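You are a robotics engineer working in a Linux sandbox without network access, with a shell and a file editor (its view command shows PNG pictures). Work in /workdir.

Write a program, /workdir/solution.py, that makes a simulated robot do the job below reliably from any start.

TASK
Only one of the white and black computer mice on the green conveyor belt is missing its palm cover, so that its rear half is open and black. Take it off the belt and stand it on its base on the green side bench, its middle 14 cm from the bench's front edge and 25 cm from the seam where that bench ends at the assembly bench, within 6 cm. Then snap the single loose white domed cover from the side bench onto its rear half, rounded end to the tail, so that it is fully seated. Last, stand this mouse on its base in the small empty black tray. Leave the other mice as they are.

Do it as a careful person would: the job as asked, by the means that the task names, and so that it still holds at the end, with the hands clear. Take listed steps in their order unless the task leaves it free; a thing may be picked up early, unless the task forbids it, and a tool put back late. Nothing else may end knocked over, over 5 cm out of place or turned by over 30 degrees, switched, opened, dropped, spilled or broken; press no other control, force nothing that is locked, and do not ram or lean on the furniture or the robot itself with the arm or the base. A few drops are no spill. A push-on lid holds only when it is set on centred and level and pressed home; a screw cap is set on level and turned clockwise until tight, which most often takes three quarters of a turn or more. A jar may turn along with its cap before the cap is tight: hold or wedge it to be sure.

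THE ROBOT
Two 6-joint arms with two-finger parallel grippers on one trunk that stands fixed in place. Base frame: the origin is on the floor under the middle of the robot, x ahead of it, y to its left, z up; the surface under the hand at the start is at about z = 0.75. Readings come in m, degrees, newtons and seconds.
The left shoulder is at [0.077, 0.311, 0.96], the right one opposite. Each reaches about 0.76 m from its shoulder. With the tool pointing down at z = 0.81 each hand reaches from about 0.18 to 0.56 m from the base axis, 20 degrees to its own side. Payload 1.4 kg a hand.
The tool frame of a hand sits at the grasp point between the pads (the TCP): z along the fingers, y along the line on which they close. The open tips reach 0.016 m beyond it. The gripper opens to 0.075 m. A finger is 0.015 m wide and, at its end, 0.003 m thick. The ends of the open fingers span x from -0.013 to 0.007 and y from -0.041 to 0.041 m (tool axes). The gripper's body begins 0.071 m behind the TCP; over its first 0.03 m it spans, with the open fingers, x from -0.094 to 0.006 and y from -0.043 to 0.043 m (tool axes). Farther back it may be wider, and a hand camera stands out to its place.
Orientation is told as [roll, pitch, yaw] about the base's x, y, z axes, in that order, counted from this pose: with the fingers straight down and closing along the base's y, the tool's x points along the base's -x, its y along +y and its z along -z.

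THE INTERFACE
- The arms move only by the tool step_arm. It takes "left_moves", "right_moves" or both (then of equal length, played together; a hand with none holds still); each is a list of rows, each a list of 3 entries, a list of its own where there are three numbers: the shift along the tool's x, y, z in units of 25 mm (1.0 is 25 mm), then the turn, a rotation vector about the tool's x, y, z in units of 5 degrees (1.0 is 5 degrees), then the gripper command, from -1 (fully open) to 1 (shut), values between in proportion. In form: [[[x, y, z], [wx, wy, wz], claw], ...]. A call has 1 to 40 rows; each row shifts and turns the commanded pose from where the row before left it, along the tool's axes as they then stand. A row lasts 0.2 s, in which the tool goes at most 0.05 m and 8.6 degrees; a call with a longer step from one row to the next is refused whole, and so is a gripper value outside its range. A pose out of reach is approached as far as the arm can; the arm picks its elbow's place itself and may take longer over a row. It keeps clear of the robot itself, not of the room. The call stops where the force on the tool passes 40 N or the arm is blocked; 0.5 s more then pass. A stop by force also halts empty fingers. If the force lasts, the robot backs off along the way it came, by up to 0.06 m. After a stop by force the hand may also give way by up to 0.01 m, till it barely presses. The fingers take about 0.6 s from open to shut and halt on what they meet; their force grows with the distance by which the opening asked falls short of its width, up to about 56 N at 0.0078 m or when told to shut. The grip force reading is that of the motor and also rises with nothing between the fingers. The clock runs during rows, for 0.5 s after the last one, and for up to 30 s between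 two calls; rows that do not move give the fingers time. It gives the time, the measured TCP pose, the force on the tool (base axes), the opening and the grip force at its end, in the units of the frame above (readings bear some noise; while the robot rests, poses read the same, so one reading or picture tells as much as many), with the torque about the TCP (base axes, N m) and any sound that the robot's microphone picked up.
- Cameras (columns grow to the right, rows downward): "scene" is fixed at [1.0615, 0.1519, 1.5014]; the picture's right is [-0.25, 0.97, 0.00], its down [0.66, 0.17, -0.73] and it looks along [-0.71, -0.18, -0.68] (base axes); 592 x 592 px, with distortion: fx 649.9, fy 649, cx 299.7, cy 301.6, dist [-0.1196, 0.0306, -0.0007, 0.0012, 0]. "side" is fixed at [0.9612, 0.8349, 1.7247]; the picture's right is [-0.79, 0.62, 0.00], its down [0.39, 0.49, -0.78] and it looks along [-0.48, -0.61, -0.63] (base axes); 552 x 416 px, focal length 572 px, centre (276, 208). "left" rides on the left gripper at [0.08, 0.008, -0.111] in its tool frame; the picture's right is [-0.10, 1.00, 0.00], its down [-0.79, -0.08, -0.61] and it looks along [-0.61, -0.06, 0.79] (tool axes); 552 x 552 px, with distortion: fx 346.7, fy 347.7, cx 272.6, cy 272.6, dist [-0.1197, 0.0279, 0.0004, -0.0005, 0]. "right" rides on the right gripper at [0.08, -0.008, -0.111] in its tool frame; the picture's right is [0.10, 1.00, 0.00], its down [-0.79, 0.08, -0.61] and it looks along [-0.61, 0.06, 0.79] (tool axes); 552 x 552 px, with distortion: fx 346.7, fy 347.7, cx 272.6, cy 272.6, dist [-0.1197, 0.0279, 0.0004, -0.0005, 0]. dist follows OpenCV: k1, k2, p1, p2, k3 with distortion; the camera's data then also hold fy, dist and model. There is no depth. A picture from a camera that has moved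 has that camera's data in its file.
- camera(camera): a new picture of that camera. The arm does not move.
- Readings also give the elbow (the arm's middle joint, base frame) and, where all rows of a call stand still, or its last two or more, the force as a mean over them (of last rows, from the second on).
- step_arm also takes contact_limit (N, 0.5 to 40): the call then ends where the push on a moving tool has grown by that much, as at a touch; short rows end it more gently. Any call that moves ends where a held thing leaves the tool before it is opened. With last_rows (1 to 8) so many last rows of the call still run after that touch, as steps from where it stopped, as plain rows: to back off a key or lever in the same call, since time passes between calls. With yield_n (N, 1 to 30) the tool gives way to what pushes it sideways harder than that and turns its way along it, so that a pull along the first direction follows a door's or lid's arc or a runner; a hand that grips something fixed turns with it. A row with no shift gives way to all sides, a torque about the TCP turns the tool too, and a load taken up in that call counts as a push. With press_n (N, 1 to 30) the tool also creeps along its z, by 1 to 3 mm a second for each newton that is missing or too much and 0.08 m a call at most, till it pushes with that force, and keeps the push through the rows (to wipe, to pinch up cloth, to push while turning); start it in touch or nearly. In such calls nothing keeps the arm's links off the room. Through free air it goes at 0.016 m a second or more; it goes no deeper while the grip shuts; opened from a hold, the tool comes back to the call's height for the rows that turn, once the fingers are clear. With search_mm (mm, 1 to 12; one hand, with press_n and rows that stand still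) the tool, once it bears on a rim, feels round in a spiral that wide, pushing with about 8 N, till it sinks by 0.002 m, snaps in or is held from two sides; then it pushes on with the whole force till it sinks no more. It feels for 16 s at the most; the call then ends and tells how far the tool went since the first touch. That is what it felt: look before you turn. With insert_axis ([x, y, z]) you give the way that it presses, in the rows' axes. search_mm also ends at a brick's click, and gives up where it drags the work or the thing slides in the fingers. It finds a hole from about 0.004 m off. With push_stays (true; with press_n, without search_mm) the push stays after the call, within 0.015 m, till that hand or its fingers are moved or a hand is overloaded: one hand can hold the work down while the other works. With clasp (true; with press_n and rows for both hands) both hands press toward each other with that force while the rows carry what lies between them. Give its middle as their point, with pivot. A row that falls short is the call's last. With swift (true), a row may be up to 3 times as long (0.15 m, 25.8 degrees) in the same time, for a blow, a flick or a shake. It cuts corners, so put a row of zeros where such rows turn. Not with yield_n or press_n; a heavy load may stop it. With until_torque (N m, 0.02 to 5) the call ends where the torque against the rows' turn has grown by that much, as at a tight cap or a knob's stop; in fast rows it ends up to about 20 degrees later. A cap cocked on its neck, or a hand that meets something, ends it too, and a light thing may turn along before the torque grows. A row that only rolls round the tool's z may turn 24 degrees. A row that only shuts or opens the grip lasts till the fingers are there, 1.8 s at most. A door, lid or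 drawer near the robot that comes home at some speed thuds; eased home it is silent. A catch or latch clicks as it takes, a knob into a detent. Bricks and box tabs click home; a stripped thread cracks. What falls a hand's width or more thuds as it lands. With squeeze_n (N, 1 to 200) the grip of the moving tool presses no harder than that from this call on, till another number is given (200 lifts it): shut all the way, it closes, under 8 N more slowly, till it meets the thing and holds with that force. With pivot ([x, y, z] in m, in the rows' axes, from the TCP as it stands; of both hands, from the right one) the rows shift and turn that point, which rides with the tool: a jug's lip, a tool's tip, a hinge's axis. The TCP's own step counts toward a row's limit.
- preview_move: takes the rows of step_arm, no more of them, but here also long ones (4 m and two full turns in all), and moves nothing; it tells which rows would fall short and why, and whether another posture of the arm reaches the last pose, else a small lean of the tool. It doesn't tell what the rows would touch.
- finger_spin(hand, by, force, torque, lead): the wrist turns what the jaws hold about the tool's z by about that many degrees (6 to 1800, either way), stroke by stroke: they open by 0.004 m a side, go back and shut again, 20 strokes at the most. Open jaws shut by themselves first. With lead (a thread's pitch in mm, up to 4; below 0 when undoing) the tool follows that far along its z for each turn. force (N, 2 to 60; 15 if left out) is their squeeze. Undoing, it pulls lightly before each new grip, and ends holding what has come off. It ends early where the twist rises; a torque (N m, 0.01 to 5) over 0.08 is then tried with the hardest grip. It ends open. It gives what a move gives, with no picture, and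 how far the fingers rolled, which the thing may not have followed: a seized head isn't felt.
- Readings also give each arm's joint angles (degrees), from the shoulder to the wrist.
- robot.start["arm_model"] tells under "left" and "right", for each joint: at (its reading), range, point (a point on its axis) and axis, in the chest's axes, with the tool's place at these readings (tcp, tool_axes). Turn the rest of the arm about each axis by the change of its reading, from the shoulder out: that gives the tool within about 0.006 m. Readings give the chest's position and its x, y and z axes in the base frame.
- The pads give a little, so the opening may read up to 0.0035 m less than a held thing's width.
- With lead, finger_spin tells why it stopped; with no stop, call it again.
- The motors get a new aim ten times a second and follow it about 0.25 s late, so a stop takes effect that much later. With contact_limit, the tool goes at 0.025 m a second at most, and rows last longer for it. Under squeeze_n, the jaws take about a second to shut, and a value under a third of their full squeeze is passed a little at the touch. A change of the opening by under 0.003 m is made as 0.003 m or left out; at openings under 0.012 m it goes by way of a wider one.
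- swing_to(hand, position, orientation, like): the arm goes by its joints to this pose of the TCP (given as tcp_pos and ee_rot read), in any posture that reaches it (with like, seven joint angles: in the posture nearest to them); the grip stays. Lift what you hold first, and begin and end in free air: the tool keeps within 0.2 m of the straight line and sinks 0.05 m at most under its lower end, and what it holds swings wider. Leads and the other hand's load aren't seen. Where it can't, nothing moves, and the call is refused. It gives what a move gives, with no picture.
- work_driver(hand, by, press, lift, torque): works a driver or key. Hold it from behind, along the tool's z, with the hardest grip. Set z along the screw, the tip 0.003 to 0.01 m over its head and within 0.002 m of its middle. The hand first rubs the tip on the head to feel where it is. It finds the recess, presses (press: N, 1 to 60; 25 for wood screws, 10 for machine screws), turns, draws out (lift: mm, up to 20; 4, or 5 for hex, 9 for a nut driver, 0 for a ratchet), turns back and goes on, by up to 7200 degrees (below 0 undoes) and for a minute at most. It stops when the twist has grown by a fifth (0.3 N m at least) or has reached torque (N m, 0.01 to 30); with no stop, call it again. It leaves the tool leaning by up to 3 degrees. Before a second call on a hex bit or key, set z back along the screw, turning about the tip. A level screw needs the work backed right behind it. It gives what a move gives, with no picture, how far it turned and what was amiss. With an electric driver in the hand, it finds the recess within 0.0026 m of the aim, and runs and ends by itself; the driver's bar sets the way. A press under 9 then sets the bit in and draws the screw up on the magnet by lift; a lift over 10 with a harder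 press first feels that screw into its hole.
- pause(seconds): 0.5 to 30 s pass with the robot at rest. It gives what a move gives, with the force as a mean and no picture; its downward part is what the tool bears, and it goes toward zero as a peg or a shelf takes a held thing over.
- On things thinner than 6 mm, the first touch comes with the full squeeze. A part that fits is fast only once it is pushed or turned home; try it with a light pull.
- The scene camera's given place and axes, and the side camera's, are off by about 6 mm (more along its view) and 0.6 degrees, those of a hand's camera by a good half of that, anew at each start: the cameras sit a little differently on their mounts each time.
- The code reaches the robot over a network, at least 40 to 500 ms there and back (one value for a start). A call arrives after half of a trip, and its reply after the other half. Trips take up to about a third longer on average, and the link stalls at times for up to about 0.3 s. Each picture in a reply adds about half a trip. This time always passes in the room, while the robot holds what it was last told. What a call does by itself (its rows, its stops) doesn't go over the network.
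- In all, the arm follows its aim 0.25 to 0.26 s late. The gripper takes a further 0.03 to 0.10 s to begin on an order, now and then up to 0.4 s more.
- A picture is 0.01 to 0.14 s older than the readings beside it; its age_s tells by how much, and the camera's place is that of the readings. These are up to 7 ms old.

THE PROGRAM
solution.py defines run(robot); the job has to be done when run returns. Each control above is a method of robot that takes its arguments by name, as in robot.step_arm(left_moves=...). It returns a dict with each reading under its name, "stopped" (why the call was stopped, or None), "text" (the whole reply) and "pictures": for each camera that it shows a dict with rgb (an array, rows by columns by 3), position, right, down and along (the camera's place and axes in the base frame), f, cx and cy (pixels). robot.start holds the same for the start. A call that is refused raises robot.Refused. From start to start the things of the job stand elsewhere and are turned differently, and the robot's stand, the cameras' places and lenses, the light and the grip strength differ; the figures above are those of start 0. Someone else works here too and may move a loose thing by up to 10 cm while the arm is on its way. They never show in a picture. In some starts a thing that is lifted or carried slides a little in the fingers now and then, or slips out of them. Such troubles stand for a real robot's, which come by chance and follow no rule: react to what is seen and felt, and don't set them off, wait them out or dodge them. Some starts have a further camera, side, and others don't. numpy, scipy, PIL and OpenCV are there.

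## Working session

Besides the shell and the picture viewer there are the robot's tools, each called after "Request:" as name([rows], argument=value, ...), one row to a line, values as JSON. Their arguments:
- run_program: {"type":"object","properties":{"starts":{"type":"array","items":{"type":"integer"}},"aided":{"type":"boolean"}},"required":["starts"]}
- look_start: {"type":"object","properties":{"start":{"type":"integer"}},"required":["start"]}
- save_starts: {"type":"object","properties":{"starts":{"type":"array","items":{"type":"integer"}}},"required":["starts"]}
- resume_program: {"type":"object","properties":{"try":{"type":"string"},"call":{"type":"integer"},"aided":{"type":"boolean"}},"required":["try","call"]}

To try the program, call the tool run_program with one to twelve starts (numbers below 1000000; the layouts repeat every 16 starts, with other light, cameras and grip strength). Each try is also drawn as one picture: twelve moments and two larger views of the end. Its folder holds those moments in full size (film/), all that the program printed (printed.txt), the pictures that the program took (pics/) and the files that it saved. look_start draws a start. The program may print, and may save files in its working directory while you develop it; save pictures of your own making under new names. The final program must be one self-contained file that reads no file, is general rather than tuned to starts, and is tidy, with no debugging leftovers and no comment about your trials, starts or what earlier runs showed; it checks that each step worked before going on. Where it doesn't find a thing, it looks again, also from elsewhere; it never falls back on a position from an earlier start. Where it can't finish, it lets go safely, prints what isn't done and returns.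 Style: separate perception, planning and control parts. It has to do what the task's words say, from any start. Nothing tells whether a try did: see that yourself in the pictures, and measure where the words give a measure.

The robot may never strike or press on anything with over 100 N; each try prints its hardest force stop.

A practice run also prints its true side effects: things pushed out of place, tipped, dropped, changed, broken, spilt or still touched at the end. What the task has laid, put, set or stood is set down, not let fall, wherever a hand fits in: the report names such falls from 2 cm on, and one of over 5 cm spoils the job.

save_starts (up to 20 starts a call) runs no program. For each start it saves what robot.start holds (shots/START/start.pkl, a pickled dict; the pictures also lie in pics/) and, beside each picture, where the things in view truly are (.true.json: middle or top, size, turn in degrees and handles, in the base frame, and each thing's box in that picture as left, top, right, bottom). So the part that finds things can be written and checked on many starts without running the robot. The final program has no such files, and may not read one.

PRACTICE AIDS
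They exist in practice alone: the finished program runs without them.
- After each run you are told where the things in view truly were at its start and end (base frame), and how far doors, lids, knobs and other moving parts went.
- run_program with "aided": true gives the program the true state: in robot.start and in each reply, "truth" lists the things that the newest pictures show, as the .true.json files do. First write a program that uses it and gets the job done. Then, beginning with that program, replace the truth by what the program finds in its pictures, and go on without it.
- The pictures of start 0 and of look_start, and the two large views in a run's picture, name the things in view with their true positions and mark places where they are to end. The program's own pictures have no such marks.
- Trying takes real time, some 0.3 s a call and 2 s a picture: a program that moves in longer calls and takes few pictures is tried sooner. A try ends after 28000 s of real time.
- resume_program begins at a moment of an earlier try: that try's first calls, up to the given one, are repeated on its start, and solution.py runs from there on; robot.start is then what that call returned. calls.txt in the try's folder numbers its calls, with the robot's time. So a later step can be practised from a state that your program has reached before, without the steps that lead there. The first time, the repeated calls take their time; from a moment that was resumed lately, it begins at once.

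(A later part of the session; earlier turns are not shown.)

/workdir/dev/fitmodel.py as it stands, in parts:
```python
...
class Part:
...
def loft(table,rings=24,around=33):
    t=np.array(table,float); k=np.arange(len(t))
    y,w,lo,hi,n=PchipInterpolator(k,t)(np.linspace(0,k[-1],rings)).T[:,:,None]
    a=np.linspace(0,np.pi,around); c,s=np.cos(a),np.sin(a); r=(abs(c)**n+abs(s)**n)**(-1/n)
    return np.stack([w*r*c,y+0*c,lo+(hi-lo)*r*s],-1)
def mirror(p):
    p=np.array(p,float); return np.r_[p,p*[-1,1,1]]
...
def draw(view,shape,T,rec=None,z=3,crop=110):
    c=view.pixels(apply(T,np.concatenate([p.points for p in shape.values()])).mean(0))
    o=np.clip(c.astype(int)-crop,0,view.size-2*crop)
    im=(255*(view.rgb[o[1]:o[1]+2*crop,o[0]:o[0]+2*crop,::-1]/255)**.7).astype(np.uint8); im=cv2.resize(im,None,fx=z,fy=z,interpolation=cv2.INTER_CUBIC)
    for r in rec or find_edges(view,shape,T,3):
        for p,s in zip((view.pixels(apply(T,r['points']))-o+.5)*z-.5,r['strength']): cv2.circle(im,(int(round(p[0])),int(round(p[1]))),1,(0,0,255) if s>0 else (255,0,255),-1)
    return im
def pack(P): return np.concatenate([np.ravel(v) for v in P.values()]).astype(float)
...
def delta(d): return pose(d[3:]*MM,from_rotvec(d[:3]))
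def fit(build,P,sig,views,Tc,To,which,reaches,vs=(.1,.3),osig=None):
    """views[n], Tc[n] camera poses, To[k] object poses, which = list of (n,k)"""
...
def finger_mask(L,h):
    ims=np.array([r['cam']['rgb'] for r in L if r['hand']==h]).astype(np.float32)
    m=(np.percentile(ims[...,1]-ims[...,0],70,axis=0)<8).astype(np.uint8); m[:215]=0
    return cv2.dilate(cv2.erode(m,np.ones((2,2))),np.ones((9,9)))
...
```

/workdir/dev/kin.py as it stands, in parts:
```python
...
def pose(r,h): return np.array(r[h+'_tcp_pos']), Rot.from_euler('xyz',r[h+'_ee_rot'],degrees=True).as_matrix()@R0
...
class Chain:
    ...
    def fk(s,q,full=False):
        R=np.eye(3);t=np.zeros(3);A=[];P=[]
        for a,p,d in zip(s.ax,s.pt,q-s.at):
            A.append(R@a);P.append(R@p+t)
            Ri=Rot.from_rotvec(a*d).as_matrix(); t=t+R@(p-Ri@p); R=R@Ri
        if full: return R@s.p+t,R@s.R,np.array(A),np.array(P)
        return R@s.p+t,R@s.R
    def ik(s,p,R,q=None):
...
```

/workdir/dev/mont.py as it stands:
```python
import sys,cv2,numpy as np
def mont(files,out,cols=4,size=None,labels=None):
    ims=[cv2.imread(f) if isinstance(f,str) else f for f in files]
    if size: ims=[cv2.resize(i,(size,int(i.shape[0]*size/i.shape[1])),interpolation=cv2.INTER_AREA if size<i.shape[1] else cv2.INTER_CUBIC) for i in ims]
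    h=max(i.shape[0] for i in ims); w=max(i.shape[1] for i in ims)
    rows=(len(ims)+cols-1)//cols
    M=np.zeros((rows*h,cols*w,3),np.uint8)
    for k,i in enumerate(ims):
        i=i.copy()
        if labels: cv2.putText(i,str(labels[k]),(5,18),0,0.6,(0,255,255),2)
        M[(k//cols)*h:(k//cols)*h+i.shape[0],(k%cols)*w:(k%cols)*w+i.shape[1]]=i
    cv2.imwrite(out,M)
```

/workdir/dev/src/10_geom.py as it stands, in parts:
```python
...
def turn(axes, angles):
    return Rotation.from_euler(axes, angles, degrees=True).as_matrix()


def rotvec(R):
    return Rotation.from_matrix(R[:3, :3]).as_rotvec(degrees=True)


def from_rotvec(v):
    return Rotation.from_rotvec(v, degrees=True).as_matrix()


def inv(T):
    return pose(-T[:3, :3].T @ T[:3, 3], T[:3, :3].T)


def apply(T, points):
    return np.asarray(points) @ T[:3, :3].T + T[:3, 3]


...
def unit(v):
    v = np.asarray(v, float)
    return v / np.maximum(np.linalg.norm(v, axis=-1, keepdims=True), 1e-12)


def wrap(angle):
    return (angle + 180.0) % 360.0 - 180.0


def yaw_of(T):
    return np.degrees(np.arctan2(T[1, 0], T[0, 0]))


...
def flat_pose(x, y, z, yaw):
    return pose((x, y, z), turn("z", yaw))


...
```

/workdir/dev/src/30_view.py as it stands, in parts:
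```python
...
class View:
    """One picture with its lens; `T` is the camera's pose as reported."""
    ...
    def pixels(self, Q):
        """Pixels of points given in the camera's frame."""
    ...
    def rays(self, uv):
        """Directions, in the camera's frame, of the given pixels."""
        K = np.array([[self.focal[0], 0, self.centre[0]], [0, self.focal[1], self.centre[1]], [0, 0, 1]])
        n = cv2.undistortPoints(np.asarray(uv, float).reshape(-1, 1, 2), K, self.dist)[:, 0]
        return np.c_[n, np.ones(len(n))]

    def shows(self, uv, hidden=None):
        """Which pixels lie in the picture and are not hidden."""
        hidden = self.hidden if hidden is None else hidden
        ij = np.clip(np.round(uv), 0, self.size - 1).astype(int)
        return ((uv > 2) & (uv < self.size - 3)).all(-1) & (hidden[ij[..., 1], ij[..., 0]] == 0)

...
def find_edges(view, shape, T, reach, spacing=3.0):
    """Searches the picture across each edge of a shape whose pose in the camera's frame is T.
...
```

View /workdir/dev/m1.png

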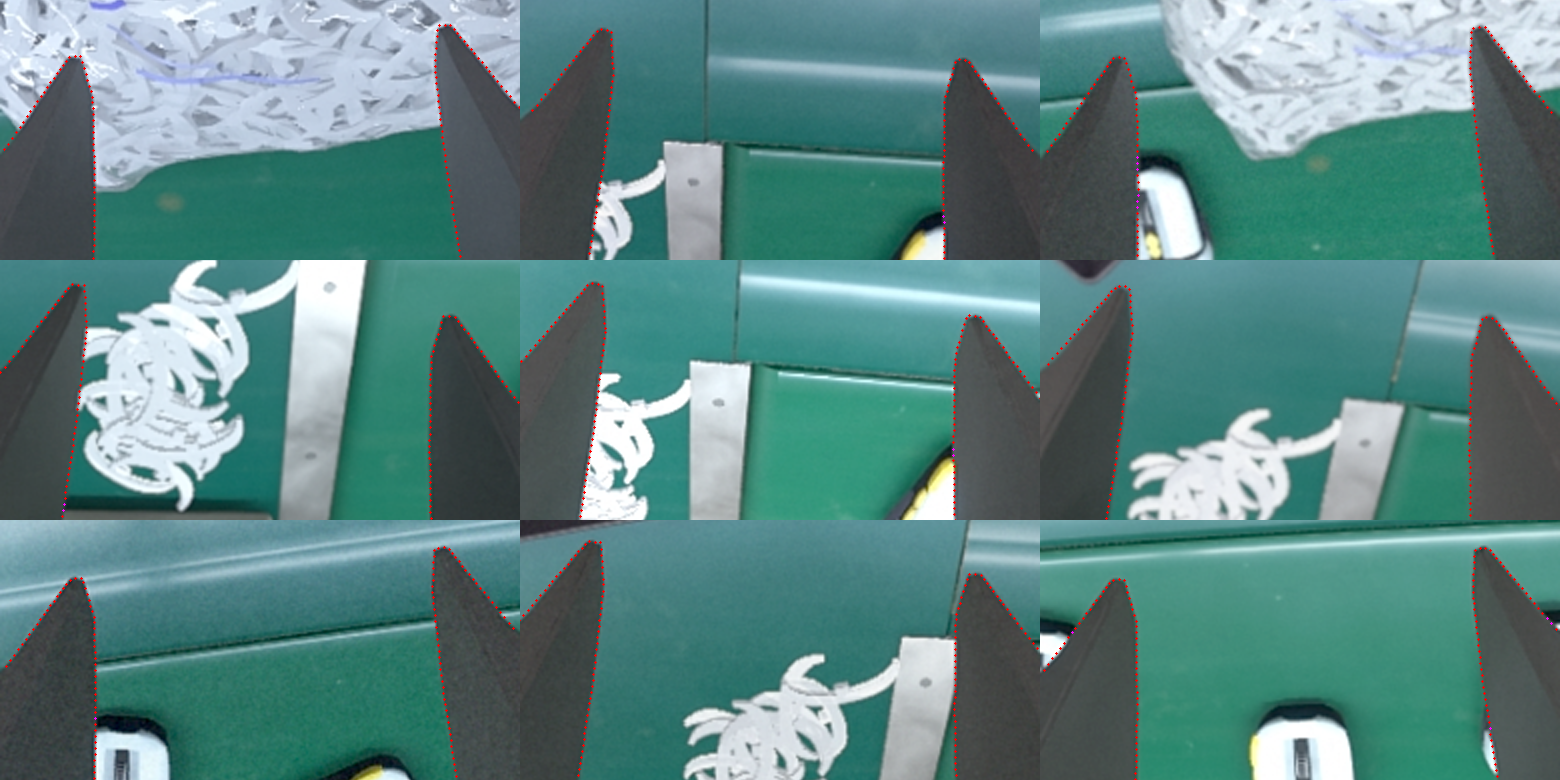

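```bash
cd /workdir/dev; export OMP_NUM_THREADS=1 OPENBLAS_NUM_THREADS=1; cat > fit2.py <<'E'
from fitmodel import *
from mont import mont
np.set_printoptions(precision=2,suppress=True,linewidth=200)
P,C,Tm=pickle.load(open('model1.pkl','rb'))
L=pickle.load(open('../runs/003_start1/log.pkl','rb'))[1:];S=pickle.load(open('q3.pkl','rb'))
V=[View(r['cam']) for r in L]; M={h:cv2.dilate(finger_mask(L,h),np.ones((15,15))) for h in('left','right')}
for v,r in zip(V,L): v.hidden=M[r['hand']].copy()
Tc=[pose(p,R) for p,R in zip(S['P'],S['R'])]
P=dict(shell=P['shell'],
 base=[[12,-62,12.8],[20,-59.7,12.8],[26.8,-54.4,12],[30.5,-30,14],[32.3,-10,14.7],[32.6,21.7,11.4],[32.2,33.6,9.5],[27.9,45.4,8],[20.7,55,6.6],[11.8,61.1,5.5],[3.6,63.1,5.2]],
 foot=[[13.8,-61.4],[19.8,-58.3],[25.6,-51.9],[27.9,-36.1],[31.7,11],[32.2,20.3],[31.3,33],[27,44.4],[20.4,54.4],[11.9,61.2],[2.2,63.6]],
 speed=[[1.1,-18.3,31.6],[4.6,-14,31.8],[4.3,-1.1,34.4],[1,1.9,35.7]],slot=[[4.4,-52.3,20.8],[4.4,-42,24]],
 cover=np.array(C['cover'])[:,[0,1,3,4]]*[1,.98,.98,1]-[.5,0,1.5,0],deck=[13.3,0.158])
def allparts(P):
    b=np.array(P['base']); f=np.array(P['foot']); c=np.array(P['cover'])
    sl=Part(mirror(P['slot']),'slot',('wheel',)); sl.open[[1,3]]=True
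    t=np.c_[c[:,:2],P['deck'][0]-P['deck'][1]*(c[:,0]-14),c[:,2:]]
    return dict(shell=Part(loft(P['shell']),'white',('strip','wheel'),-1),
      base=Part(mirror(np.r_[b,np.c_[f,0*f[:,0]]]),'dark',('shell','strip','arch','hump','cover')),
      strip=Part([[28,-55.6,14.8],[26.4,-50,21],[31,-47,12],[32.5,-45,20.4],[33.4,-19,17],[30,-33,24.5],[33.5,4,20],[31,4.5,26]]),
      speed=Part(mirror(P['speed']),'yellow',('wheel',)),slot=sl,
      wheel=Part(mirror([[3,-46,24],[3,-41,30.5],[3,-34,33],[3,-28,32],[3,-24,29]])),
      arch=Part(loft([[4.5,31.5,14,36,3],[13,32.5,14,37.5,2.6]],2,13)),
      hump=Part(mirror([[24,14,14],[12,14,31],[12,30,27],[12,44,20],[22,40,10],[13,50,9],[9,55,12]])),
      cover=Part(loft(t),'white',('shell','arch'),0))
class Multi(dict): pass
import fitmodel
fe=fitmodel.find_edges
def fe2(v,sh,T,reach):
    k=fe2.kind(v,T)
    s={n:p for n,p in sh.items() if n!='cover'} if k==0 else {n:p for n,p in sh.items() if n!='hump'} if k==1 else {'cover':sh['cover']}
    return fe(v,s,T,reach)
G=Tm@inv(flat_pose(.527,.21,.753,-153))
To=[Tm,G@flat_pose(.551,.35,.753,-90),G@flat_pose(.538,.037,.753,-105),
    pose([.29,-.02,.753])@flat_pose(0,0,0,-90)@pose([0,-.0175,0],turn('x',9))@pose([0,-.014,-.015])@delta(np.array([-1.3,.8,2.7,.6,-1.5,3]))]
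def kind(v,T):
    W=v.Tc@T; k=int(np.argmin([np.linalg.norm(W[:3,3]-t[:3,3]) for t in To])); return [0,1,1,2][k]
fe2.kind=kind; fitmodel.find_edges=fe2
for v,t in zip(V,Tc): v.Tc=t
which=[(n,0) for n in range(40)]+[(n,3) for n in range(40,83)]
for k in (1,2):
    for n in range(40):
        Q=apply(inv(Tc[n])@To[k],[[0,0,.02],[0,.05,.02],[0,-.05,.02]])
        if Q[:,2].min()>.08 and V[n].shows(V[n].pixels(Q)).sum()>=2: which.append((n,k))
print(len(which))
sig=pack(dict(shell=np.ones((6,5))*[1,1,1,1,.3],base=np.ones((11,3))*.7,foot=np.ones((11,2))*.7,speed=np.ones((4,3))*.7,slot=np.ones((2,3)),cover=np.ones((7,4))*[1.5,1.5,2,.3],deck=[2,.02]))
# per-view freedom: small for the mouse views, larger in depth for the cover views
P2,o,c=fit(allparts,P,sig,V,Tc,To,which,[8,7,6,5,4,4,3,3,2,2,2,2],vs=(.15,1.0))
print(o); print(c[:40].std(0),c[40:].mean(0),c[40:].std(0))
for k,v in P2.items(): print(k,np.round(v,3 if k=='deck' else 1).tolist())
T=[t@delta(d) for t,d in zip(To,o)]
for k in (1,2): print(inv(T[0])@T[k][:,3],rotvec(inv(T[0])@T[k]))
print((inv(flat_pose(.527,.21,.753,-153))@flat_pose(.551,.35,.753,-90))[:,3],(inv(flat_pose(.527,.21,.753,-153))@flat_pose(.538,.037,.753,-105))[:,3])
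sh=allparts(P2); ims=[]
for n,k in [w for w in which if w[1] in(1,2)][::3][:12]:
    Tn=inv(Tc[n])@To[k]@delta(c[n])@delta(o[k]); ims.append(draw(V[n],sh,Tn,fe2(V[n],sh,Tn,3),z=2,crop=100))
mont(ims,'m1.png',4)
pickle.dump(P2,open('model2.pkl','wb'))
E
python3 fit2.py
cat > t.py <<'E'
from kin import *
L=pickle.load(open('../runs/003_start1/log.pkl','rb'));S=L[0];L=L[1:]
np.set_printoptions(precision=2,suppress=True,linewidth=200)
D=[];T=[]
for n,r in enumerate(L):
    h=r['hand'];C=Chain(S,h);q=np.radians(np.array(r[h+'_joint angles'])[C.keep])
    qc=C.ik(np.array(r['cmd'][0]),r['cmd'][1],q)
    if qc is None: continue
    p,R,A,P=C.fk(q,True); tau=np.cross(A,p-P)@np.array(r[h+'_mean force'])+A@np.array(r[h+'_torque'])
    D.append(qc-q);T.append(tau)
D=np.array(D);T=np.array(T)
for j in range(6):
    k=np.polyfit(D[:,j],T[:,j],1); print(j,k,np.corrcoef(D[:,j],T[:,j])[0,1].round(2),np.degrees(np.percentile(D[:,j],[10,90])))
E
python3 t.py
```

```text
124
8 {'shell': (0.47, 0.65), 'base': (0.63, 0.63), 'speed': (0.49, 0.65), 'slot': (0.74, 0.62), 'cover': (0.82, 0.59)}
7 {'shell': (0.29, 0.82), 'base': (0.33, 0.89), 'speed': (0.34, 0.89), 'slot': (0.4, 0.86), 'cover': (0.1, 0.97)}
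6 {'shell': (0.25, 0.84), 'base': (0.33, 0.89), 'speed': (0.3, 0.92), 'slot': (0.27, 0.91), 'cover': (0.1, 0.97)}
5 {'shell': (0.24, 0.86), 'base': (0.31, 0.92), 'speed': (0.28, 0.92), 'slot': (0.26, 0.92), 'cover': (0.09, 0.97)}
4 {'shell': (0.23, 0.87), 'base': (0.32, 0.9), 'speed': (0.28, 0.93), 'slot': (0.25, 0.93), 'cover': (0.09, 0.97)}
4 {'shell': (0.22, 0.87), 'base': (0.3, 0.92), 'speed': (0.27, 0.92), 'slot': (0.25, 0.94), 'cover': (0.09, 0.97)}
3 {'shell': (0.22, 0.87), 'base': (0.32, 0.9), 'speed': (0.28, 0.92), 'slot': (0.25, 0.94), 'cover': (0.09, 0.96)}
3 {'shell': (0.22, 0.87), 'base': (0.3, 0.92), 'speed': (0.27, 0.92), 'slot': (0.25, 0.94), 'cover': (0.09, 0.96)}
2 {'shell': (0.22, 0.87), 'base': (0.29, 0.93), 'speed': (0.27, 0.92), 'slot': (0.26, 0.94), 'cover': (0.09, 0.96)}
2 {'shell': (0.22, 0.87), 'base': (0.29, 0.93), 'speed': (0.27, 0.92), 'slot': (0.25, 0.94), 'cover': (0.09, 0.96)}
2 {'shell': (0.22, 0.87), 'base': (0.31, 0.9), 'speed': (0.26, 0.92), 'slot': (0.25, 0.93), 'cover': (0.09, 0.96)}
2 {'shell': (0.22, 0.87), 'base': (0.3, 0.93), 'speed': (0.27, 0.92), 'slot': (0.25, 0.93), 'cover': (0.09, 0.96)}
[[ 0.2  -0.01  0.01 -0.02 -0.14  0.26]
 [ 0.43  0.64  0.2   2.95 -1.6   1.86]
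 [ 0.22  0.64 -0.44 -0.13 -0.96 -2.35]
 [-0.15  0.25  0.01  0.14 -0.31  1.11]]
[0.09 0.05 0.05 0.13 0.17 0.22] [-0.  0.  0.  0. -0.  0.] [0.02 0.02 0.02 0.52 0.33 0.6 ]
shell [[-62.5, 10.3, 17.4, 18.3, 2.6], [-58.9, 20.4, 14.1, 19.4, 3.4], [-56.4, 23.6, 14.8, 20.5, 3.5], [-49.7, 28.5, 16.4, 22.5, 3.1], [-24.3, 30.8, 20.7, 29.4, 3.1], [4.6, 31.1, 24.7, 35.1, 3.1]]
base [[12.0, -61.6, 12.8], [20.0, -59.5, 12.8], [26.5, -54.9, 11.6], [30.5, -30.0, 14.0], [32.7, -10.1, 14.4], [32.6, 21.7, 11.4], [32.2, 33.9, 9.1], [27.7, 45.7, 7.7], [20.6, 55.1, 6.2], [12.3, 60.9, 5.2], [4.4, 63.2, 4.7]]
foot [[13.8, -61.2], [19.4, -58.4], [25.4, -52.1], [27.4, -36.6], [31.3, 11.0], [32.0, 20.6], [31.6, 32.9], [27.2, 44.5], [20.6, 54.5], [12.1, 61.2], [2.6, 63.6]]
speed [[1.1, -18.2, 31.3], [4.6, -13.8, 31.6], [4.4, -0.9, 34.1], [1.1, 1.9, 35.6]]
slot [[4.5, -52.1, 20.9], [4.6, -41.8, 23.3]]
cover [[13.6, 33.0, 37.0, 2.5], [18.3, 33.6, 36.8, 2.6], [31.2, 33.2, 35.5, 2.5], [46.6, 28.1, 29.1, 2.5], [56.7, 19.7, 20.9, 2.6], [61.6, 12.4, 14.4, 2.7], [64.0, 4.6, 9.9, 2.6]]
deck [13.403, 0.162]
[-0.08 -0.11  0.    1.  ] [-0.14  0.93 63.19]
[ 0.07  0.16 -0.    1.  ] [-0.24  0.79 47.55]
[-0.08 -0.11  0.    1.  ] [0.07 0.16 0.   1.  ]
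0 [-34.66  -0.02] -0.34 [-0.17  0.23]
1 [18.51  0.1 ] 0.46 [-0.85  0.75]
2 [-122.74   -0.09] -0.74 [-0.63  0.48]
3 [82.94 -0.04] 0.42 [-0.34  0.42]
4 [ 4.02 -0.  ] 0.21 [-0.45  0.36]
5 [-5.53  0.04] -0.18 [-0.36  0.3 ]
```

View /workdir/dev/m1.png

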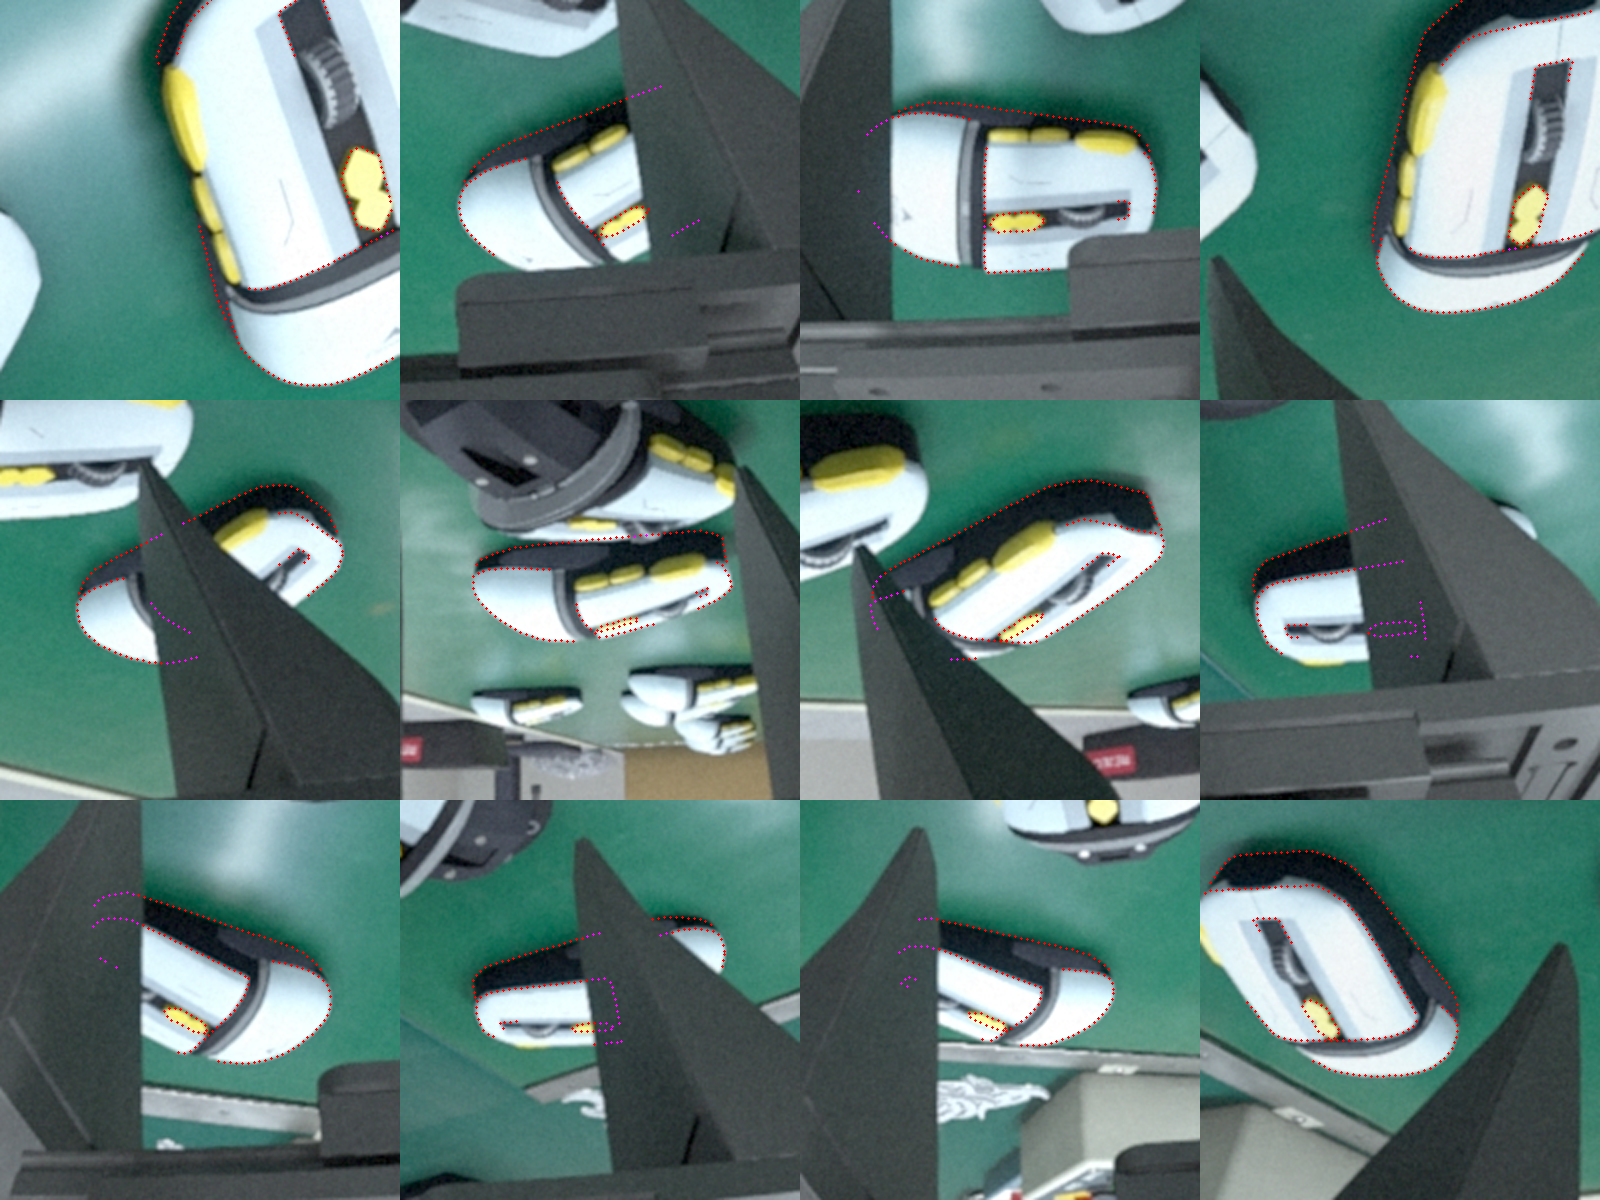

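```bash
cd /workdir/dev; export OMP_NUM_THREADS=1 OPENBLAS_NUM_THREADS=1; cat >> fit2.py <<'E'
np.set_printoptions(precision=4)
n=unit(np.cross(T[1][:3,3]-T[0][:3,3],T[2][:3,3]-T[0][:3,3]))
for k in range(3): print('normal in mouse',k,np.degrees(T[k][:3,:3].T@n))
print('dist',np.linalg.norm(T[1][:3,3]-T[2][:3,3]),np.hypot(.013,.313))
X=S['X']; Xm=apply(inv(T[0]),X); s=(abs(Xm[:,2])<.006)&(np.linalg.norm(Xm[:,:2],axis=1)<.2)&(X[:,0]>.43)
print(np.round(Xm[s]*1000,1).tolist())
E
python3 fit2.py | tail -5 | cut -c1-1500
```

```text
normal in mouse 0 [  0.4017  -1.3218 -57.2791]
normal in mouse 1 [ -0.1751  -1.3085 -57.2806]
normal in mouse 2 [  0.0914  -1.2834 -57.2813]
dist 0.3099504465307579 0.31326985172531363
[[56.5, -9.9, -2.2], [122.0, 113.5, 2.0], [119.9, 131.9, -0.9], [110.5, 146.4, -1.7], [56.4, -9.9, -2.2], [1.2, 50.2, -1.6], [56.3, -10.0, -2.1], [-151.5, -19.5, -2.3], [-23.3, -113.6, -0.1], [103.6, 107.2, 5.0], [82.2, 94.5, 2.9], [-117.4, -65.5, 2.7], [56.5, -10.1, -1.5], [121.0, 119.0, -0.9], [55.5, 129.5, 5.3], [18.0, 165.4, 2.8], [115.0, 113.9, -3.0], [-109.8, -66.9, 4.8], [118.0, 140.1, 0.9], [19.0, 26.6, 5.6], [98.0, 100.7, -3.2], [-148.1, -19.0, -2.0], [-10.5, 103.4, -4.9], [50.3, 128.3, 0.9], [-151.0, -19.4, -3.1], [56.3, 128.4, -3.5], [-103.7, -61.7, -5.7], [55.5, 129.0, 2.5], [90.6, 105.7, -5.7], [-76.3, -65.5, -0.3], [118.0, 119.8, 3.5], [7.8, 51.9, 6.0], [-12.4, 54.5, 5.4]]
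```

```bash
cd /workdir/dev; export OMP_NUM_THREADS=1 OPENBLAS_NUM_THREADS=1; cat >> fit2.py <<'E'
print('=====')
B=pose([0,0,.002],turn('x',1.15)); To=[t@inv(B) for t in T]
up=lambda a,iy,iz:[np.add.at(a,(slice(None),j),0.02*a[:,iy]+2) for j in iz]
P3={k:np.array(v) for k,v in P2.items()}
P3['foot']=np.c_[P3['foot'],np.zeros(11)]
up(P3['shell'],0,[2,3]);up(P3['base'],1,[2]);up(P3['foot'],1,[2]);up(P3['speed'],1,[2]);up(P3['slot'],1,[2]);up(P3['cover'],0,[2])
P3['cover'][1]=[22,33.5,38.9,2.55];P3['cover'][2]=[34,32.7,37.3,2.55]; P3['shell'][1]=[-60.3,17.5,15.5,19.7,3.2];P3['shell'][2]=[-56,24,15.6,21.5,3.4]
P3['deck']=np.array([15.7,.15]); P3['wheel']=np.zeros(1)
ap=allparts
def all3(P):
    Q=dict(P);Q['foot']=P['foot'][:,:2]; s=ap(Q)
    s['base'].points=mirror(np.r_[P['base'],P['foot']])*MM
    for k in('strip','wheel','arch','hump'): s[k].points=apply(B,s[k].points)
    return s
sig=pack(dict(shell=np.ones((6,5))*[.6,1,1,1,.3],base=np.ones((11,3))*.7,foot=np.ones((11,3))*.5,speed=np.ones((4,3))*.7,slot=np.ones((2,3)),cover=np.ones((7,4))*[.5,1.5,2,.15],deck=[2,.004],wheel=[1]))
sig_o=[.05,.05,2,3,1,.1]
P4,o,c=fit(all3,P3,sig,V,Tc,To,which,[4,4,3,3,2,2,2],vs=(.15,1.0),osig=sig_o)
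for k,v in P4.items(): print(k,np.round(v,3 if k=='deck' else 1).tolist())
s=all3(P4)
for k in('strip','wheel','arch','hump'): print(k,np.round(s[k].points[:8]*1000,1).tolist())
pickle.dump((P4,[inv(Tc[n])@To[k]@delta(c[n])@delta(o[k]) for n,k in which],which),open('model3.pkl','wb'))
E
python3 fit2.py | sed -n '/=====/,$p' | tail -14| cut -c1-700
```

```text
2 {'shell': (0.21, 0.87), 'base': (0.25, 0.94), 'speed': (0.27, 0.92), 'slot': (0.24, 0.94), 'cover': (0.1, 0.96)}
2 {'shell': (0.21, 0.87), 'base': (0.25, 0.94), 'speed': (0.26, 0.92), 'slot': (0.23, 0.94), 'cover': (0.1, 0.96)}
shell [[-62.5, 10.2, 18.2, 19.2, 2.4], [-58.9, 20.6, 15.6, 20.0, 3.2], [-56.4, 23.5, 15.8, 21.3, 3.5], [-50.0, 28.4, 17.4, 23.5, 3.2], [-24.4, 30.9, 22.4, 31.2, 3.0], [4.3, 31.0, 26.8, 37.2, 3.1]]
base [[12.1, -61.3, 13.6], [20.0, -59.6, 13.6], [26.3, -54.9, 12.4], [30.5, -30.0, 15.4], [32.7, -10.2, 16.0], [32.5, 21.8, 14.1], [32.2, 34.2, 11.7], [27.7, 46.1, 10.6], [20.8, 55.1, 9.3], [13.1, 60.8, 8.5], [5.0, 63.4, 8.1]]
foot [[13.9, -60.6, 0.4], [19.2, -58.1, 0.9], [25.5, -52.1, 1.3], [27.5, -37.1, 1.6], [30.3, 11.2, 2.0], [32.6, 20.5, 3.9], [31.8, 32.8, 2.8], [27.0, 44.5, 2.5], [20.5, 54.4, 2.0], [12.2, 61.1, 2.0], [2.9, 63.9, 2.7]]
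speed [[1.1, -18.4, 33.0], [4.6, -14.0, 33.4], [4.4, -1.1, 36.2], [1.0, 1.7, 37.7]]
slot [[4.5, -52.1, 21.9], [4.6, -41.9, 24.6]]
cover [[13.3, 33.2, 39.5, 2.5], [21.8, 33.6, 39.2, 2.6], [33.1, 32.9, 37.6, 2.5], [46.8, 28.0, 31.8, 2.5], [56.7, 19.9, 24.1, 2.6], [61.5, 12.8, 17.9, 2.7], [64.2, 5.0, 13.3, 2.6]]
deck [15.839, 0.147]
wheel [0.0]
strip [[28.0, -55.9, 15.7], [26.4, -50.4, 22.0], [31.0, -47.2, 13.1], [32.5, -45.4, 21.5], [33.4, -19.3, 18.6], [30.0, -33.5, 25.8], [33.5, 3.6, 22.1], [31.0, 4.0, 28.1]]
wheel [[3.0, -46.5, 25.1], [3.0, -41.6, 31.7], [3.0, -34.7, 34.3], [3.0, -28.6, 33.4], [3.0, -24.6, 30.5], [-3.0, -46.5, 25.1], [-3.0, -41.6, 31.7], [-3.0, -34.7, 34.3]]
arch [[31.5, 4.2, 16.1], [31.3, 4.1, 21.9], [29.7, 4.0, 28.1], [25.0, 3.9, 33.5], [17.2, 3.8, 36.8], [8.4, 3.8, 37.9], [0.0, 3.8, 38.1], [-8.4, 3.8, 37.9]]
hump [[24.0, 13.7, 16.3], [12.0, 13.4, 33.3], [12.0, 29.5, 29.6], [12.0, 43.6, 22.9], [22.0, 39.8, 12.8], [13.0, 49.8, 12.0], [9.0, 54.7, 15.1], [-24.0, 13.7, 16.3]]
```

```bash
cd /workdir/dev; cat > src/20_shapes.py <<'E'
# ======================================================================================
# Shapes: each thing is a few convex parts. Tables are in millimetres. A thing's frame
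# lies on the ground under its middle, with z up and y towards the mouse's tail.
# ======================================================================================

class Part:
    """A convex body.

    colour: the picture channel in which it stands out, or None if it only hides other parts;
    tone: how it looks from afar; behind: the parts that can hide its outline;
    open_end: the slice of its points that is a cut, not a face; rimmed: that cut is a visible edge.
    """

    def __init__(self, points, colour=None, tone=None, behind=(), open_end=None, rimmed=False):
        grid = np.asarray(points, float) * MM
        self.points = grid.reshape(-1, 3)
        self.coarse = self.points[::5] if len(self.points) > 200 else self.points
        self.colour, self.tone, self.behind = colour, tone, behind
        self.open = np.zeros(len(self.points), bool)
        self.ring = self.inner = None
        if open_end is not None:
            index = np.arange(len(self.points)).reshape(grid.shape[:2])
            self.open[index[open_end]] = True
            if rimmed:
                self.ring, self.inner = index[open_end], index[1 if open_end == 0 else -2]


def loft(sections, rings=24, around=33):
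    """A dome through sections of: y, half width, lower edge, top, squareness."""
    table = np.array(sections, float)
    k = np.arange(len(table))
    y, w, low, top, n = PchipInterpolator(k, table)(np.linspace(0, k[-1], rings)).T[:, :, None]
    angle = np.linspace(0, np.pi, around)
    c, s = np.cos(angle), np.sin(angle)
    r = (abs(c) ** n + abs(s) ** n) ** (-1 / n)
    return np.stack([w * r * c, y + 0 * c, low + (top - low) * r * s], -1)


def mirrored(points):
    points = np.array(points, float)
    return np.stack([points, points * [-1, 1, 1]], 1)


def rounded_rectangle(half_x, half_y, radius, z):
    angle = np.radians(np.arange(0, 91, 30))
    corner = np.c_[half_x - radius + radius * np.cos(angle), half_y - radius + radius * np.sin(angle), z + 0 * angle]
    return np.concatenate([corner * [sx, sy, 1] for sx in (1, -1) for sy in (1, -1)])


MOUSE_FRONT = {
    "base": Part(mirrored([
        [12.1, -61.3, 13.6], [20.0, -59.6, 13.6], [26.3, -54.9, 12.4], [30.5, -30.0, 15.4], [32.7, -10.2, 16.0],
        [32.5, 21.8, 14.1], [32.2, 34.2, 11.7], [27.7, 46.1, 10.6], [20.8, 55.1, 9.3], [13.1, 60.8, 8.5],
        [5.0, 63.4, 8.1], [13.9, -60.6, 0.4], [19.2, -58.1, 0.9], [25.5, -52.1, 1.3], [27.5, -37.1, 1.6],
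        [30.3, 11.2, 2.0], [32.6, 20.5, 3.9], [31.8, 32.8, 2.8], [27.0, 44.5, 2.5], [20.5, 54.4, 2.0],
        [12.2, 61.1, 2.0], [2.9, 63.9, 2.7]]), "dark", "dark", ("shell", "strip", "arch", "hump", "cover")),
    "shell": Part(loft([
        [-62.5, 10.2, 18.2, 19.2, 2.4], [-58.9, 20.6, 15.6, 20.0, 3.2], [-56.4, 23.5, 15.8, 21.3, 3.5],
        [-50.0, 28.4, 17.4, 23.5, 3.2], [-24.4, 30.9, 22.4, 31.2, 3.0], [4.3, 31.0, 26.8, 37.2, 3.1]]),
        "white", "white", ("strip", "wheel"), -1, True),
    "slot": Part(mirrored([[4.5, -52.1, 21.9], [4.6, -41.9, 24.6]]), "slot", None, ("wheel",), -1),
    "speed": Part(mirrored([[1.1, -18.4, 33.0], [4.6, -14.0, 33.4], [4.4, -1.1, 36.2], [1.0, 1.7, 37.7]]),
                  "yellow", None, ("wheel",)),
    "strip": Part([[28, -56, 16], [26.4, -50, 22], [31, -47, 13], [32.5, -45, 21.5], [33.4, -19, 18.6],
                   [30, -33.5, 26], [33.5, 3.6, 22], [31, 4, 28]]),
    "wheel": Part(mirrored([[3, -46.5, 25], [3, -41.6, 31.7], [3, -34.7, 34.3], [3, -28.6, 33.4], [3, -24.6, 30.5]])),
    "arch": Part(loft([[4.2, 31.5, 16, 38, 3.0], [12.7, 32.5, 16, 39.8, 2.6]], 2, 13), None, "dark"),
}
HUMP = Part(mirrored([[24, 14, 16], [12, 13, 33], [12, 30, 30], [12, 44, 23], [22, 40, 13], [13, 50, 12], [9, 55, 15]]),
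            None, "dark")
DOME = loft([[13.3, 33.2, 15.9, 39.5, 2.5], [21.8, 33.6, 14.7, 39.2, 2.6], [33.1, 32.9, 13.0, 37.6, 2.5],
             [46.8, 28.0, 11.0, 31.8, 2.5], [56.7, 19.9, 9.6, 24.1, 2.6], [61.5, 12.8, 8.9, 17.9, 2.7],
             [64.2, 5.0, 8.5, 13.3, 2.6]])
SEAT = pose(np.array([0, 38.0, 12.3]) * MM, turn("x", -8.4))    # the seated cover in the mouse's frame

OPEN_MOUSE = dict(MOUSE_FRONT, hump=HUMP)
WHOLE_MOUSE = dict(MOUSE_FRONT, cover=Part(DOME, "white", "white", ("shell", "arch"), 0, True))
COVER = {"cover": Part(apply(inv(SEAT), DOME * MM) / MM, "white", "white", (), 0, True)}
TRAY = {"tray": Part(np.r_[rounded_rectangle(70, 80, 7, 20), rounded_rectangle(65, 75, 5, 0)], "dark", "dark")}

FINGER_TIP = [[[6, 0, 16], [6, 2.7, 16], [-4.8, 0, 16], [-4.8, 2.7, 16]],
              [[6.4, 0, -12], [6.4, 7.4, -12], [-28, 0, -12], [-28, 3, -12]]]
FINGER_ROOT = [[6.5, 0, -20], [6.5, 11, -20], [-35, 0, -20], [7, 0, -68], [7, 30, -68], [7, 21, -42],
               [-80, 0, -68], [-80, 20, -68]]
PALM = [[x, y, z] for x in (-94, 7) for y in (-60, 60) for z in (-66, -80)]


def fingers(points, gap):
    """Both fingers' points in the tool frame (mm) at this opening."""
    one = np.array(points, float) + [0, gap / MM / 2, 0]
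    return one, one * [1, -1, 1]


E
cat > src/31_fit.py <<'E'
class Fit:
    """A thing's pose T in the camera's frame, and how well the picture bears it out."""

    def __init__(self, T, support, count):
        self.T, self.support, self.count = T, support, count

    def good(self, support=0.7):
        return self.count >= 25 and self.support >= support


def nudge(d):
    return pose(d[3:] * MM, from_rotvec(d[:3]))


def fit_shape(view, shape, T0, doubt, reaches=(9, 7, 5, 4, 3, 2, 2), spacing=3.0):
    """Moves a shape from T0 until its edges lie on the picture's.

    doubt: how far T0 may be off, about (degrees) and along (mm) the thing's axes.
    """
    d, prior = np.zeros(6), 1 / np.array(doubt, float) ** 2
    miss = strength = np.zeros(0)
    for reach in reaches:
        records = find_edges(view, shape, T0 @ nudge(d), reach, spacing)
        if not records:
            return Fit(T0, 0.0, 0)
        points, normal, found, strength = (np.concatenate([r[key] for r in records])
                                           for key in ("points", "normal", "found", "strength"))

        def misses(step):
            return np.sum((view.pixels(apply(T0 @ nudge(step), points)) - found) * normal, 1)

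        miss = misses(d)
        J = np.stack([(misses(d + 0.01 * e) - miss) / 0.01 for e in np.eye(6)], 1)
        for width in (reach / 2, reach / 3, reach / 4):
            w = strength / (1 + (miss / max(width, 0.5)) ** 2)
            step = -np.linalg.solve(J.T @ (J * w[:, None]) + np.diag(prior), J.T @ (w * miss) + prior * d)
            d, miss = d + step, miss + J @ step
    return Fit(T0 @ nudge(d), float(np.mean((strength > 0.1) & (abs(miss) < 1.0))), len(miss))


# ======================================================================================
# Perception: searching a picture for a thing that rests on the table
# ======================================================================================

def ramp(value, low, high):
    return np.clip((value - low) / (high - low), 0, 1)


def tone_map(view, scale):
    """How white, how dark and how green each pixel of the shrunk picture is; 0.4 where hidden."""
    size = tuple(np.round(view.size * scale).astype(int))
    r, g, b = cv2.split(cv2.GaussianBlur(view.rgb, (0, 0), 0.8))
    green = ramp((g - r) / (g + r + 15), 0.08, 0.19)
    bright = ramp(r, 85, 135)
    tones = np.dstack([(1 - green) * bright, (1 - green) * (1 - bright), green])
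    tones[view.hidden > 0] = 0.4
    return cv2.resize(tones, size, interpolation=cv2.INTER_AREA)


def template(view, shape, T, scale):
    """Weights that score a shape at T against a tone map, and the pixel of their corner."""
    parts = [(name, apply(T, p.coarse), p.tone) for name, p in shape.items() if p.tone]
    parts.sort(key=lambda part: (part[0] != "base", -np.linalg.norm(part[1].mean(0))))
    hulls = [(view.pixels(Q) + 0.5) * scale - 0.5 for _, Q, _ in parts]
    every = np.concatenate(hulls)
    corner = np.floor(every.min(0)).astype(int) - 5
    width, height = np.ceil(every.max(0)).astype(int) + 6 - corner
    if max(width, height) > 250:
        return None, corner
    label = np.zeros((height, width), np.uint8)
    for k, hull in enumerate(hulls):
        cv2.fillConvexPoly(label, cv2.convexHull(np.round((hull - corner) * 8).astype(np.int32)), k + 1, 8, 3)
    weights = np.zeros((height, width, 3), np.float32)
    regions = [(2, (cv2.dilate(label, np.ones((7, 7))) > 0) & (label == 0))]
    dark = np.isin(label, [k + 1 for k, part in enumerate(parts) if part[2] == "dark"])
    regions += [(0, label == k + 1) for k, part in enumerate(parts) if part[2] == "white"] + [(1, dark)]
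    regions = [(tone, region) for tone, region in regions if region.any()]
    for tone, region in regions:
        weights[region, tone] = 1 / (region.sum() * len(regions))
    return weights, corner


def search(view, camera, shape, centre, radius, height, yaws, floor=0.68):
    """Poses (base frame) within a radius at which the picture resembles the shape, best first.

    camera: the camera's pose in the base frame; height: that of the table.
    """
    centre = np.array([centre[0], centre[1], height])
    distance = np.linalg.norm(centre - camera[:3, 3])
    scale = min(1.0, distance / view.focal[0] / (2.6 * MM))
    pad = 260
    tones = cv2.copyMakeBorder(tone_map(view, scale), pad, pad, pad, pad, cv2.BORDER_CONSTANT, value=(0.4, 0.4, 0.4))
    needed = 0 if any(p.tone == "white" for p in shape.values()) else 1
    cell = float(np.clip(0.15 * distance, 0.05, 0.12))
    steps = cell * np.arange(-np.round(radius / cell), np.round(radius / cell) + 1)
    to_camera, hits = inv(camera), []
    for spot in (centre + [dx, dy, 0] for dx in steps for dy in steps if np.hypot(dx, dy) < radius + cell):
        Q = apply(to_camera, spot)
        uv = view.pixels(Q)
        if Q[2] < 0.06 or (uv < -20).any() or (uv > view.size + 20).any():
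            continue
        per_metre = view.focal[0] * scale / Q[2]
        slide, near = min(int(0.7 * cell * per_metre) + 1, 60), min(int((0.7 * cell + 0.04) * per_metre), 200)
        u, v = np.round(uv * scale).astype(int) + pad
        if (tones[v - near:v + near, u - near:u + near, needed] > 0.6).sum() < 15:
            continue
        for yaw in yaws:
            weights, corner = template(view, shape, to_camera @ flat_pose(*spot, yaw), scale)
            if weights is None:
                continue
            u, v = corner + pad - slide
            window = tones[max(v, 0):v + weights.shape[0] + 2 * slide, max(u, 0):u + weights.shape[1] + 2 * slide]
            if window.shape[:2] != (weights.shape[0] + 2 * slide, weights.shape[1] + 2 * slide):
                continue
            _, score, _, at = cv2.minMaxLoc(cv2.matchTemplate(window, weights, cv2.TM_CCORR))
            ray = camera[:3, :3] @ view.rays(uv + (np.array(at) - slide) / scale)[0]
            if score > floor and ray[2] < -0.05:
                place = camera[:3, 3] + ray * (height - camera[2, 3]) / ray[2]
                if np.linalg.norm(place - centre) < radius:
                    hits.append((score, flat_pose(*place, yaw)))
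    best = []
    for score, T in sorted(hits, key=lambda hit: -hit[0]):
        if all(np.linalg.norm(T[:3, 3] - other[:3, 3]) > 0.045 for _, other in best):
            best.append((score, T))
    return best


E
cat > lib.py <<'E'
import glob,pickle,json,sys
for f in sorted(glob.glob('/workdir/dev/src/[0-8]*.py')): exec(compile(open(f).read(),f,'exec'))
from mont import mont
np.set_printoptions(precision=2,suppress=True,linewidth=200)
def draw(view,shape,T,z=3,crop=110,im=None):
    c=view.pixels(apply(T,np.concatenate([p.points[[0,-1]] for p in shape.values()])).mean(0)*0+apply(T,[0,0,.015]))
    o=np.clip(c.astype(int)-crop,0,view.size-2*crop)
    if im is None:
        im=(255*(view.rgb[o[1]:o[1]+2*crop,o[0]:o[0]+2*crop,::-1]/255)**.7).astype(np.uint8); im=cv2.resize(im,None,fx=z,fy=z,interpolation=cv2.INTER_CUBIC)
    for r in find_edges(view,shape,T,3):
        for p,s in zip((view.pixels(apply(T,r['points']))-o+.5)*z-.5,r['strength']): cv2.circle(im,(int(round(p[0])),int(round(p[1]))),1,(0,0,255) if s>0 else (255,0,255),-1)
    return im
def truth(s):
    out={}
    for f in glob.glob(f'/workdir/shots/{s}/pics/*.true.json'):
        for t in json.load(open(f))['things']: out.setdefault(t['name'],t)
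    return out
E
cat > t.py <<'E'
from lib import *
for s in range(16):
    S=pickle.load(open(f'../shots/{s}/start.pkl','rb')); v=View(S['pictures']['scene']); T=truth(s); out=[]; t0=time.time()
    for name,shape,yaws,key in (('open',OPEN_MOUSE,range(0,360,15),'loose-covered mouse'),('whole',WHOLE_MOUSE,range(0,360,15),None),('cover',COVER,range(0,360,30),'white palm cover'),('tray',TRAY,range(0,180,15),'black tray')):
        H=search(v,v.T,shape,(.45,0.05),.62,.75,yaws)
        o=name+' '+str([round(h[0],2) for h in H[:4]])
        if key and H:
            f=fit_shape(v,shape,inv(v.T)@H[0][1],(.01,.01,15,10,10,.01),(4,3,2,2),1.5); W=v.T@f.T; c=T[key].get('centre',T[key].get('top'))
            o+=' e%s %d s%.2f'%(np.round((W[:2,3]-c[:2])*1000).astype(int),wrap((yaw_of(W)-T[key]['yaw'])*2)/2 if name=='tray' else wrap(yaw_of(W)-T[key]['yaw']),f.support)
        out.append(o)
    print(s,' | '.join(out),round(time.time()-t0,1))
E
export OMP_NUM_THREADS=1 OPENBLAS_NUM_THREADS=1; python3 t.py
```

```text
Still running in the background as job /tmp/bash_jobs.1000/c3af549b5fdf (pid 1344).
```

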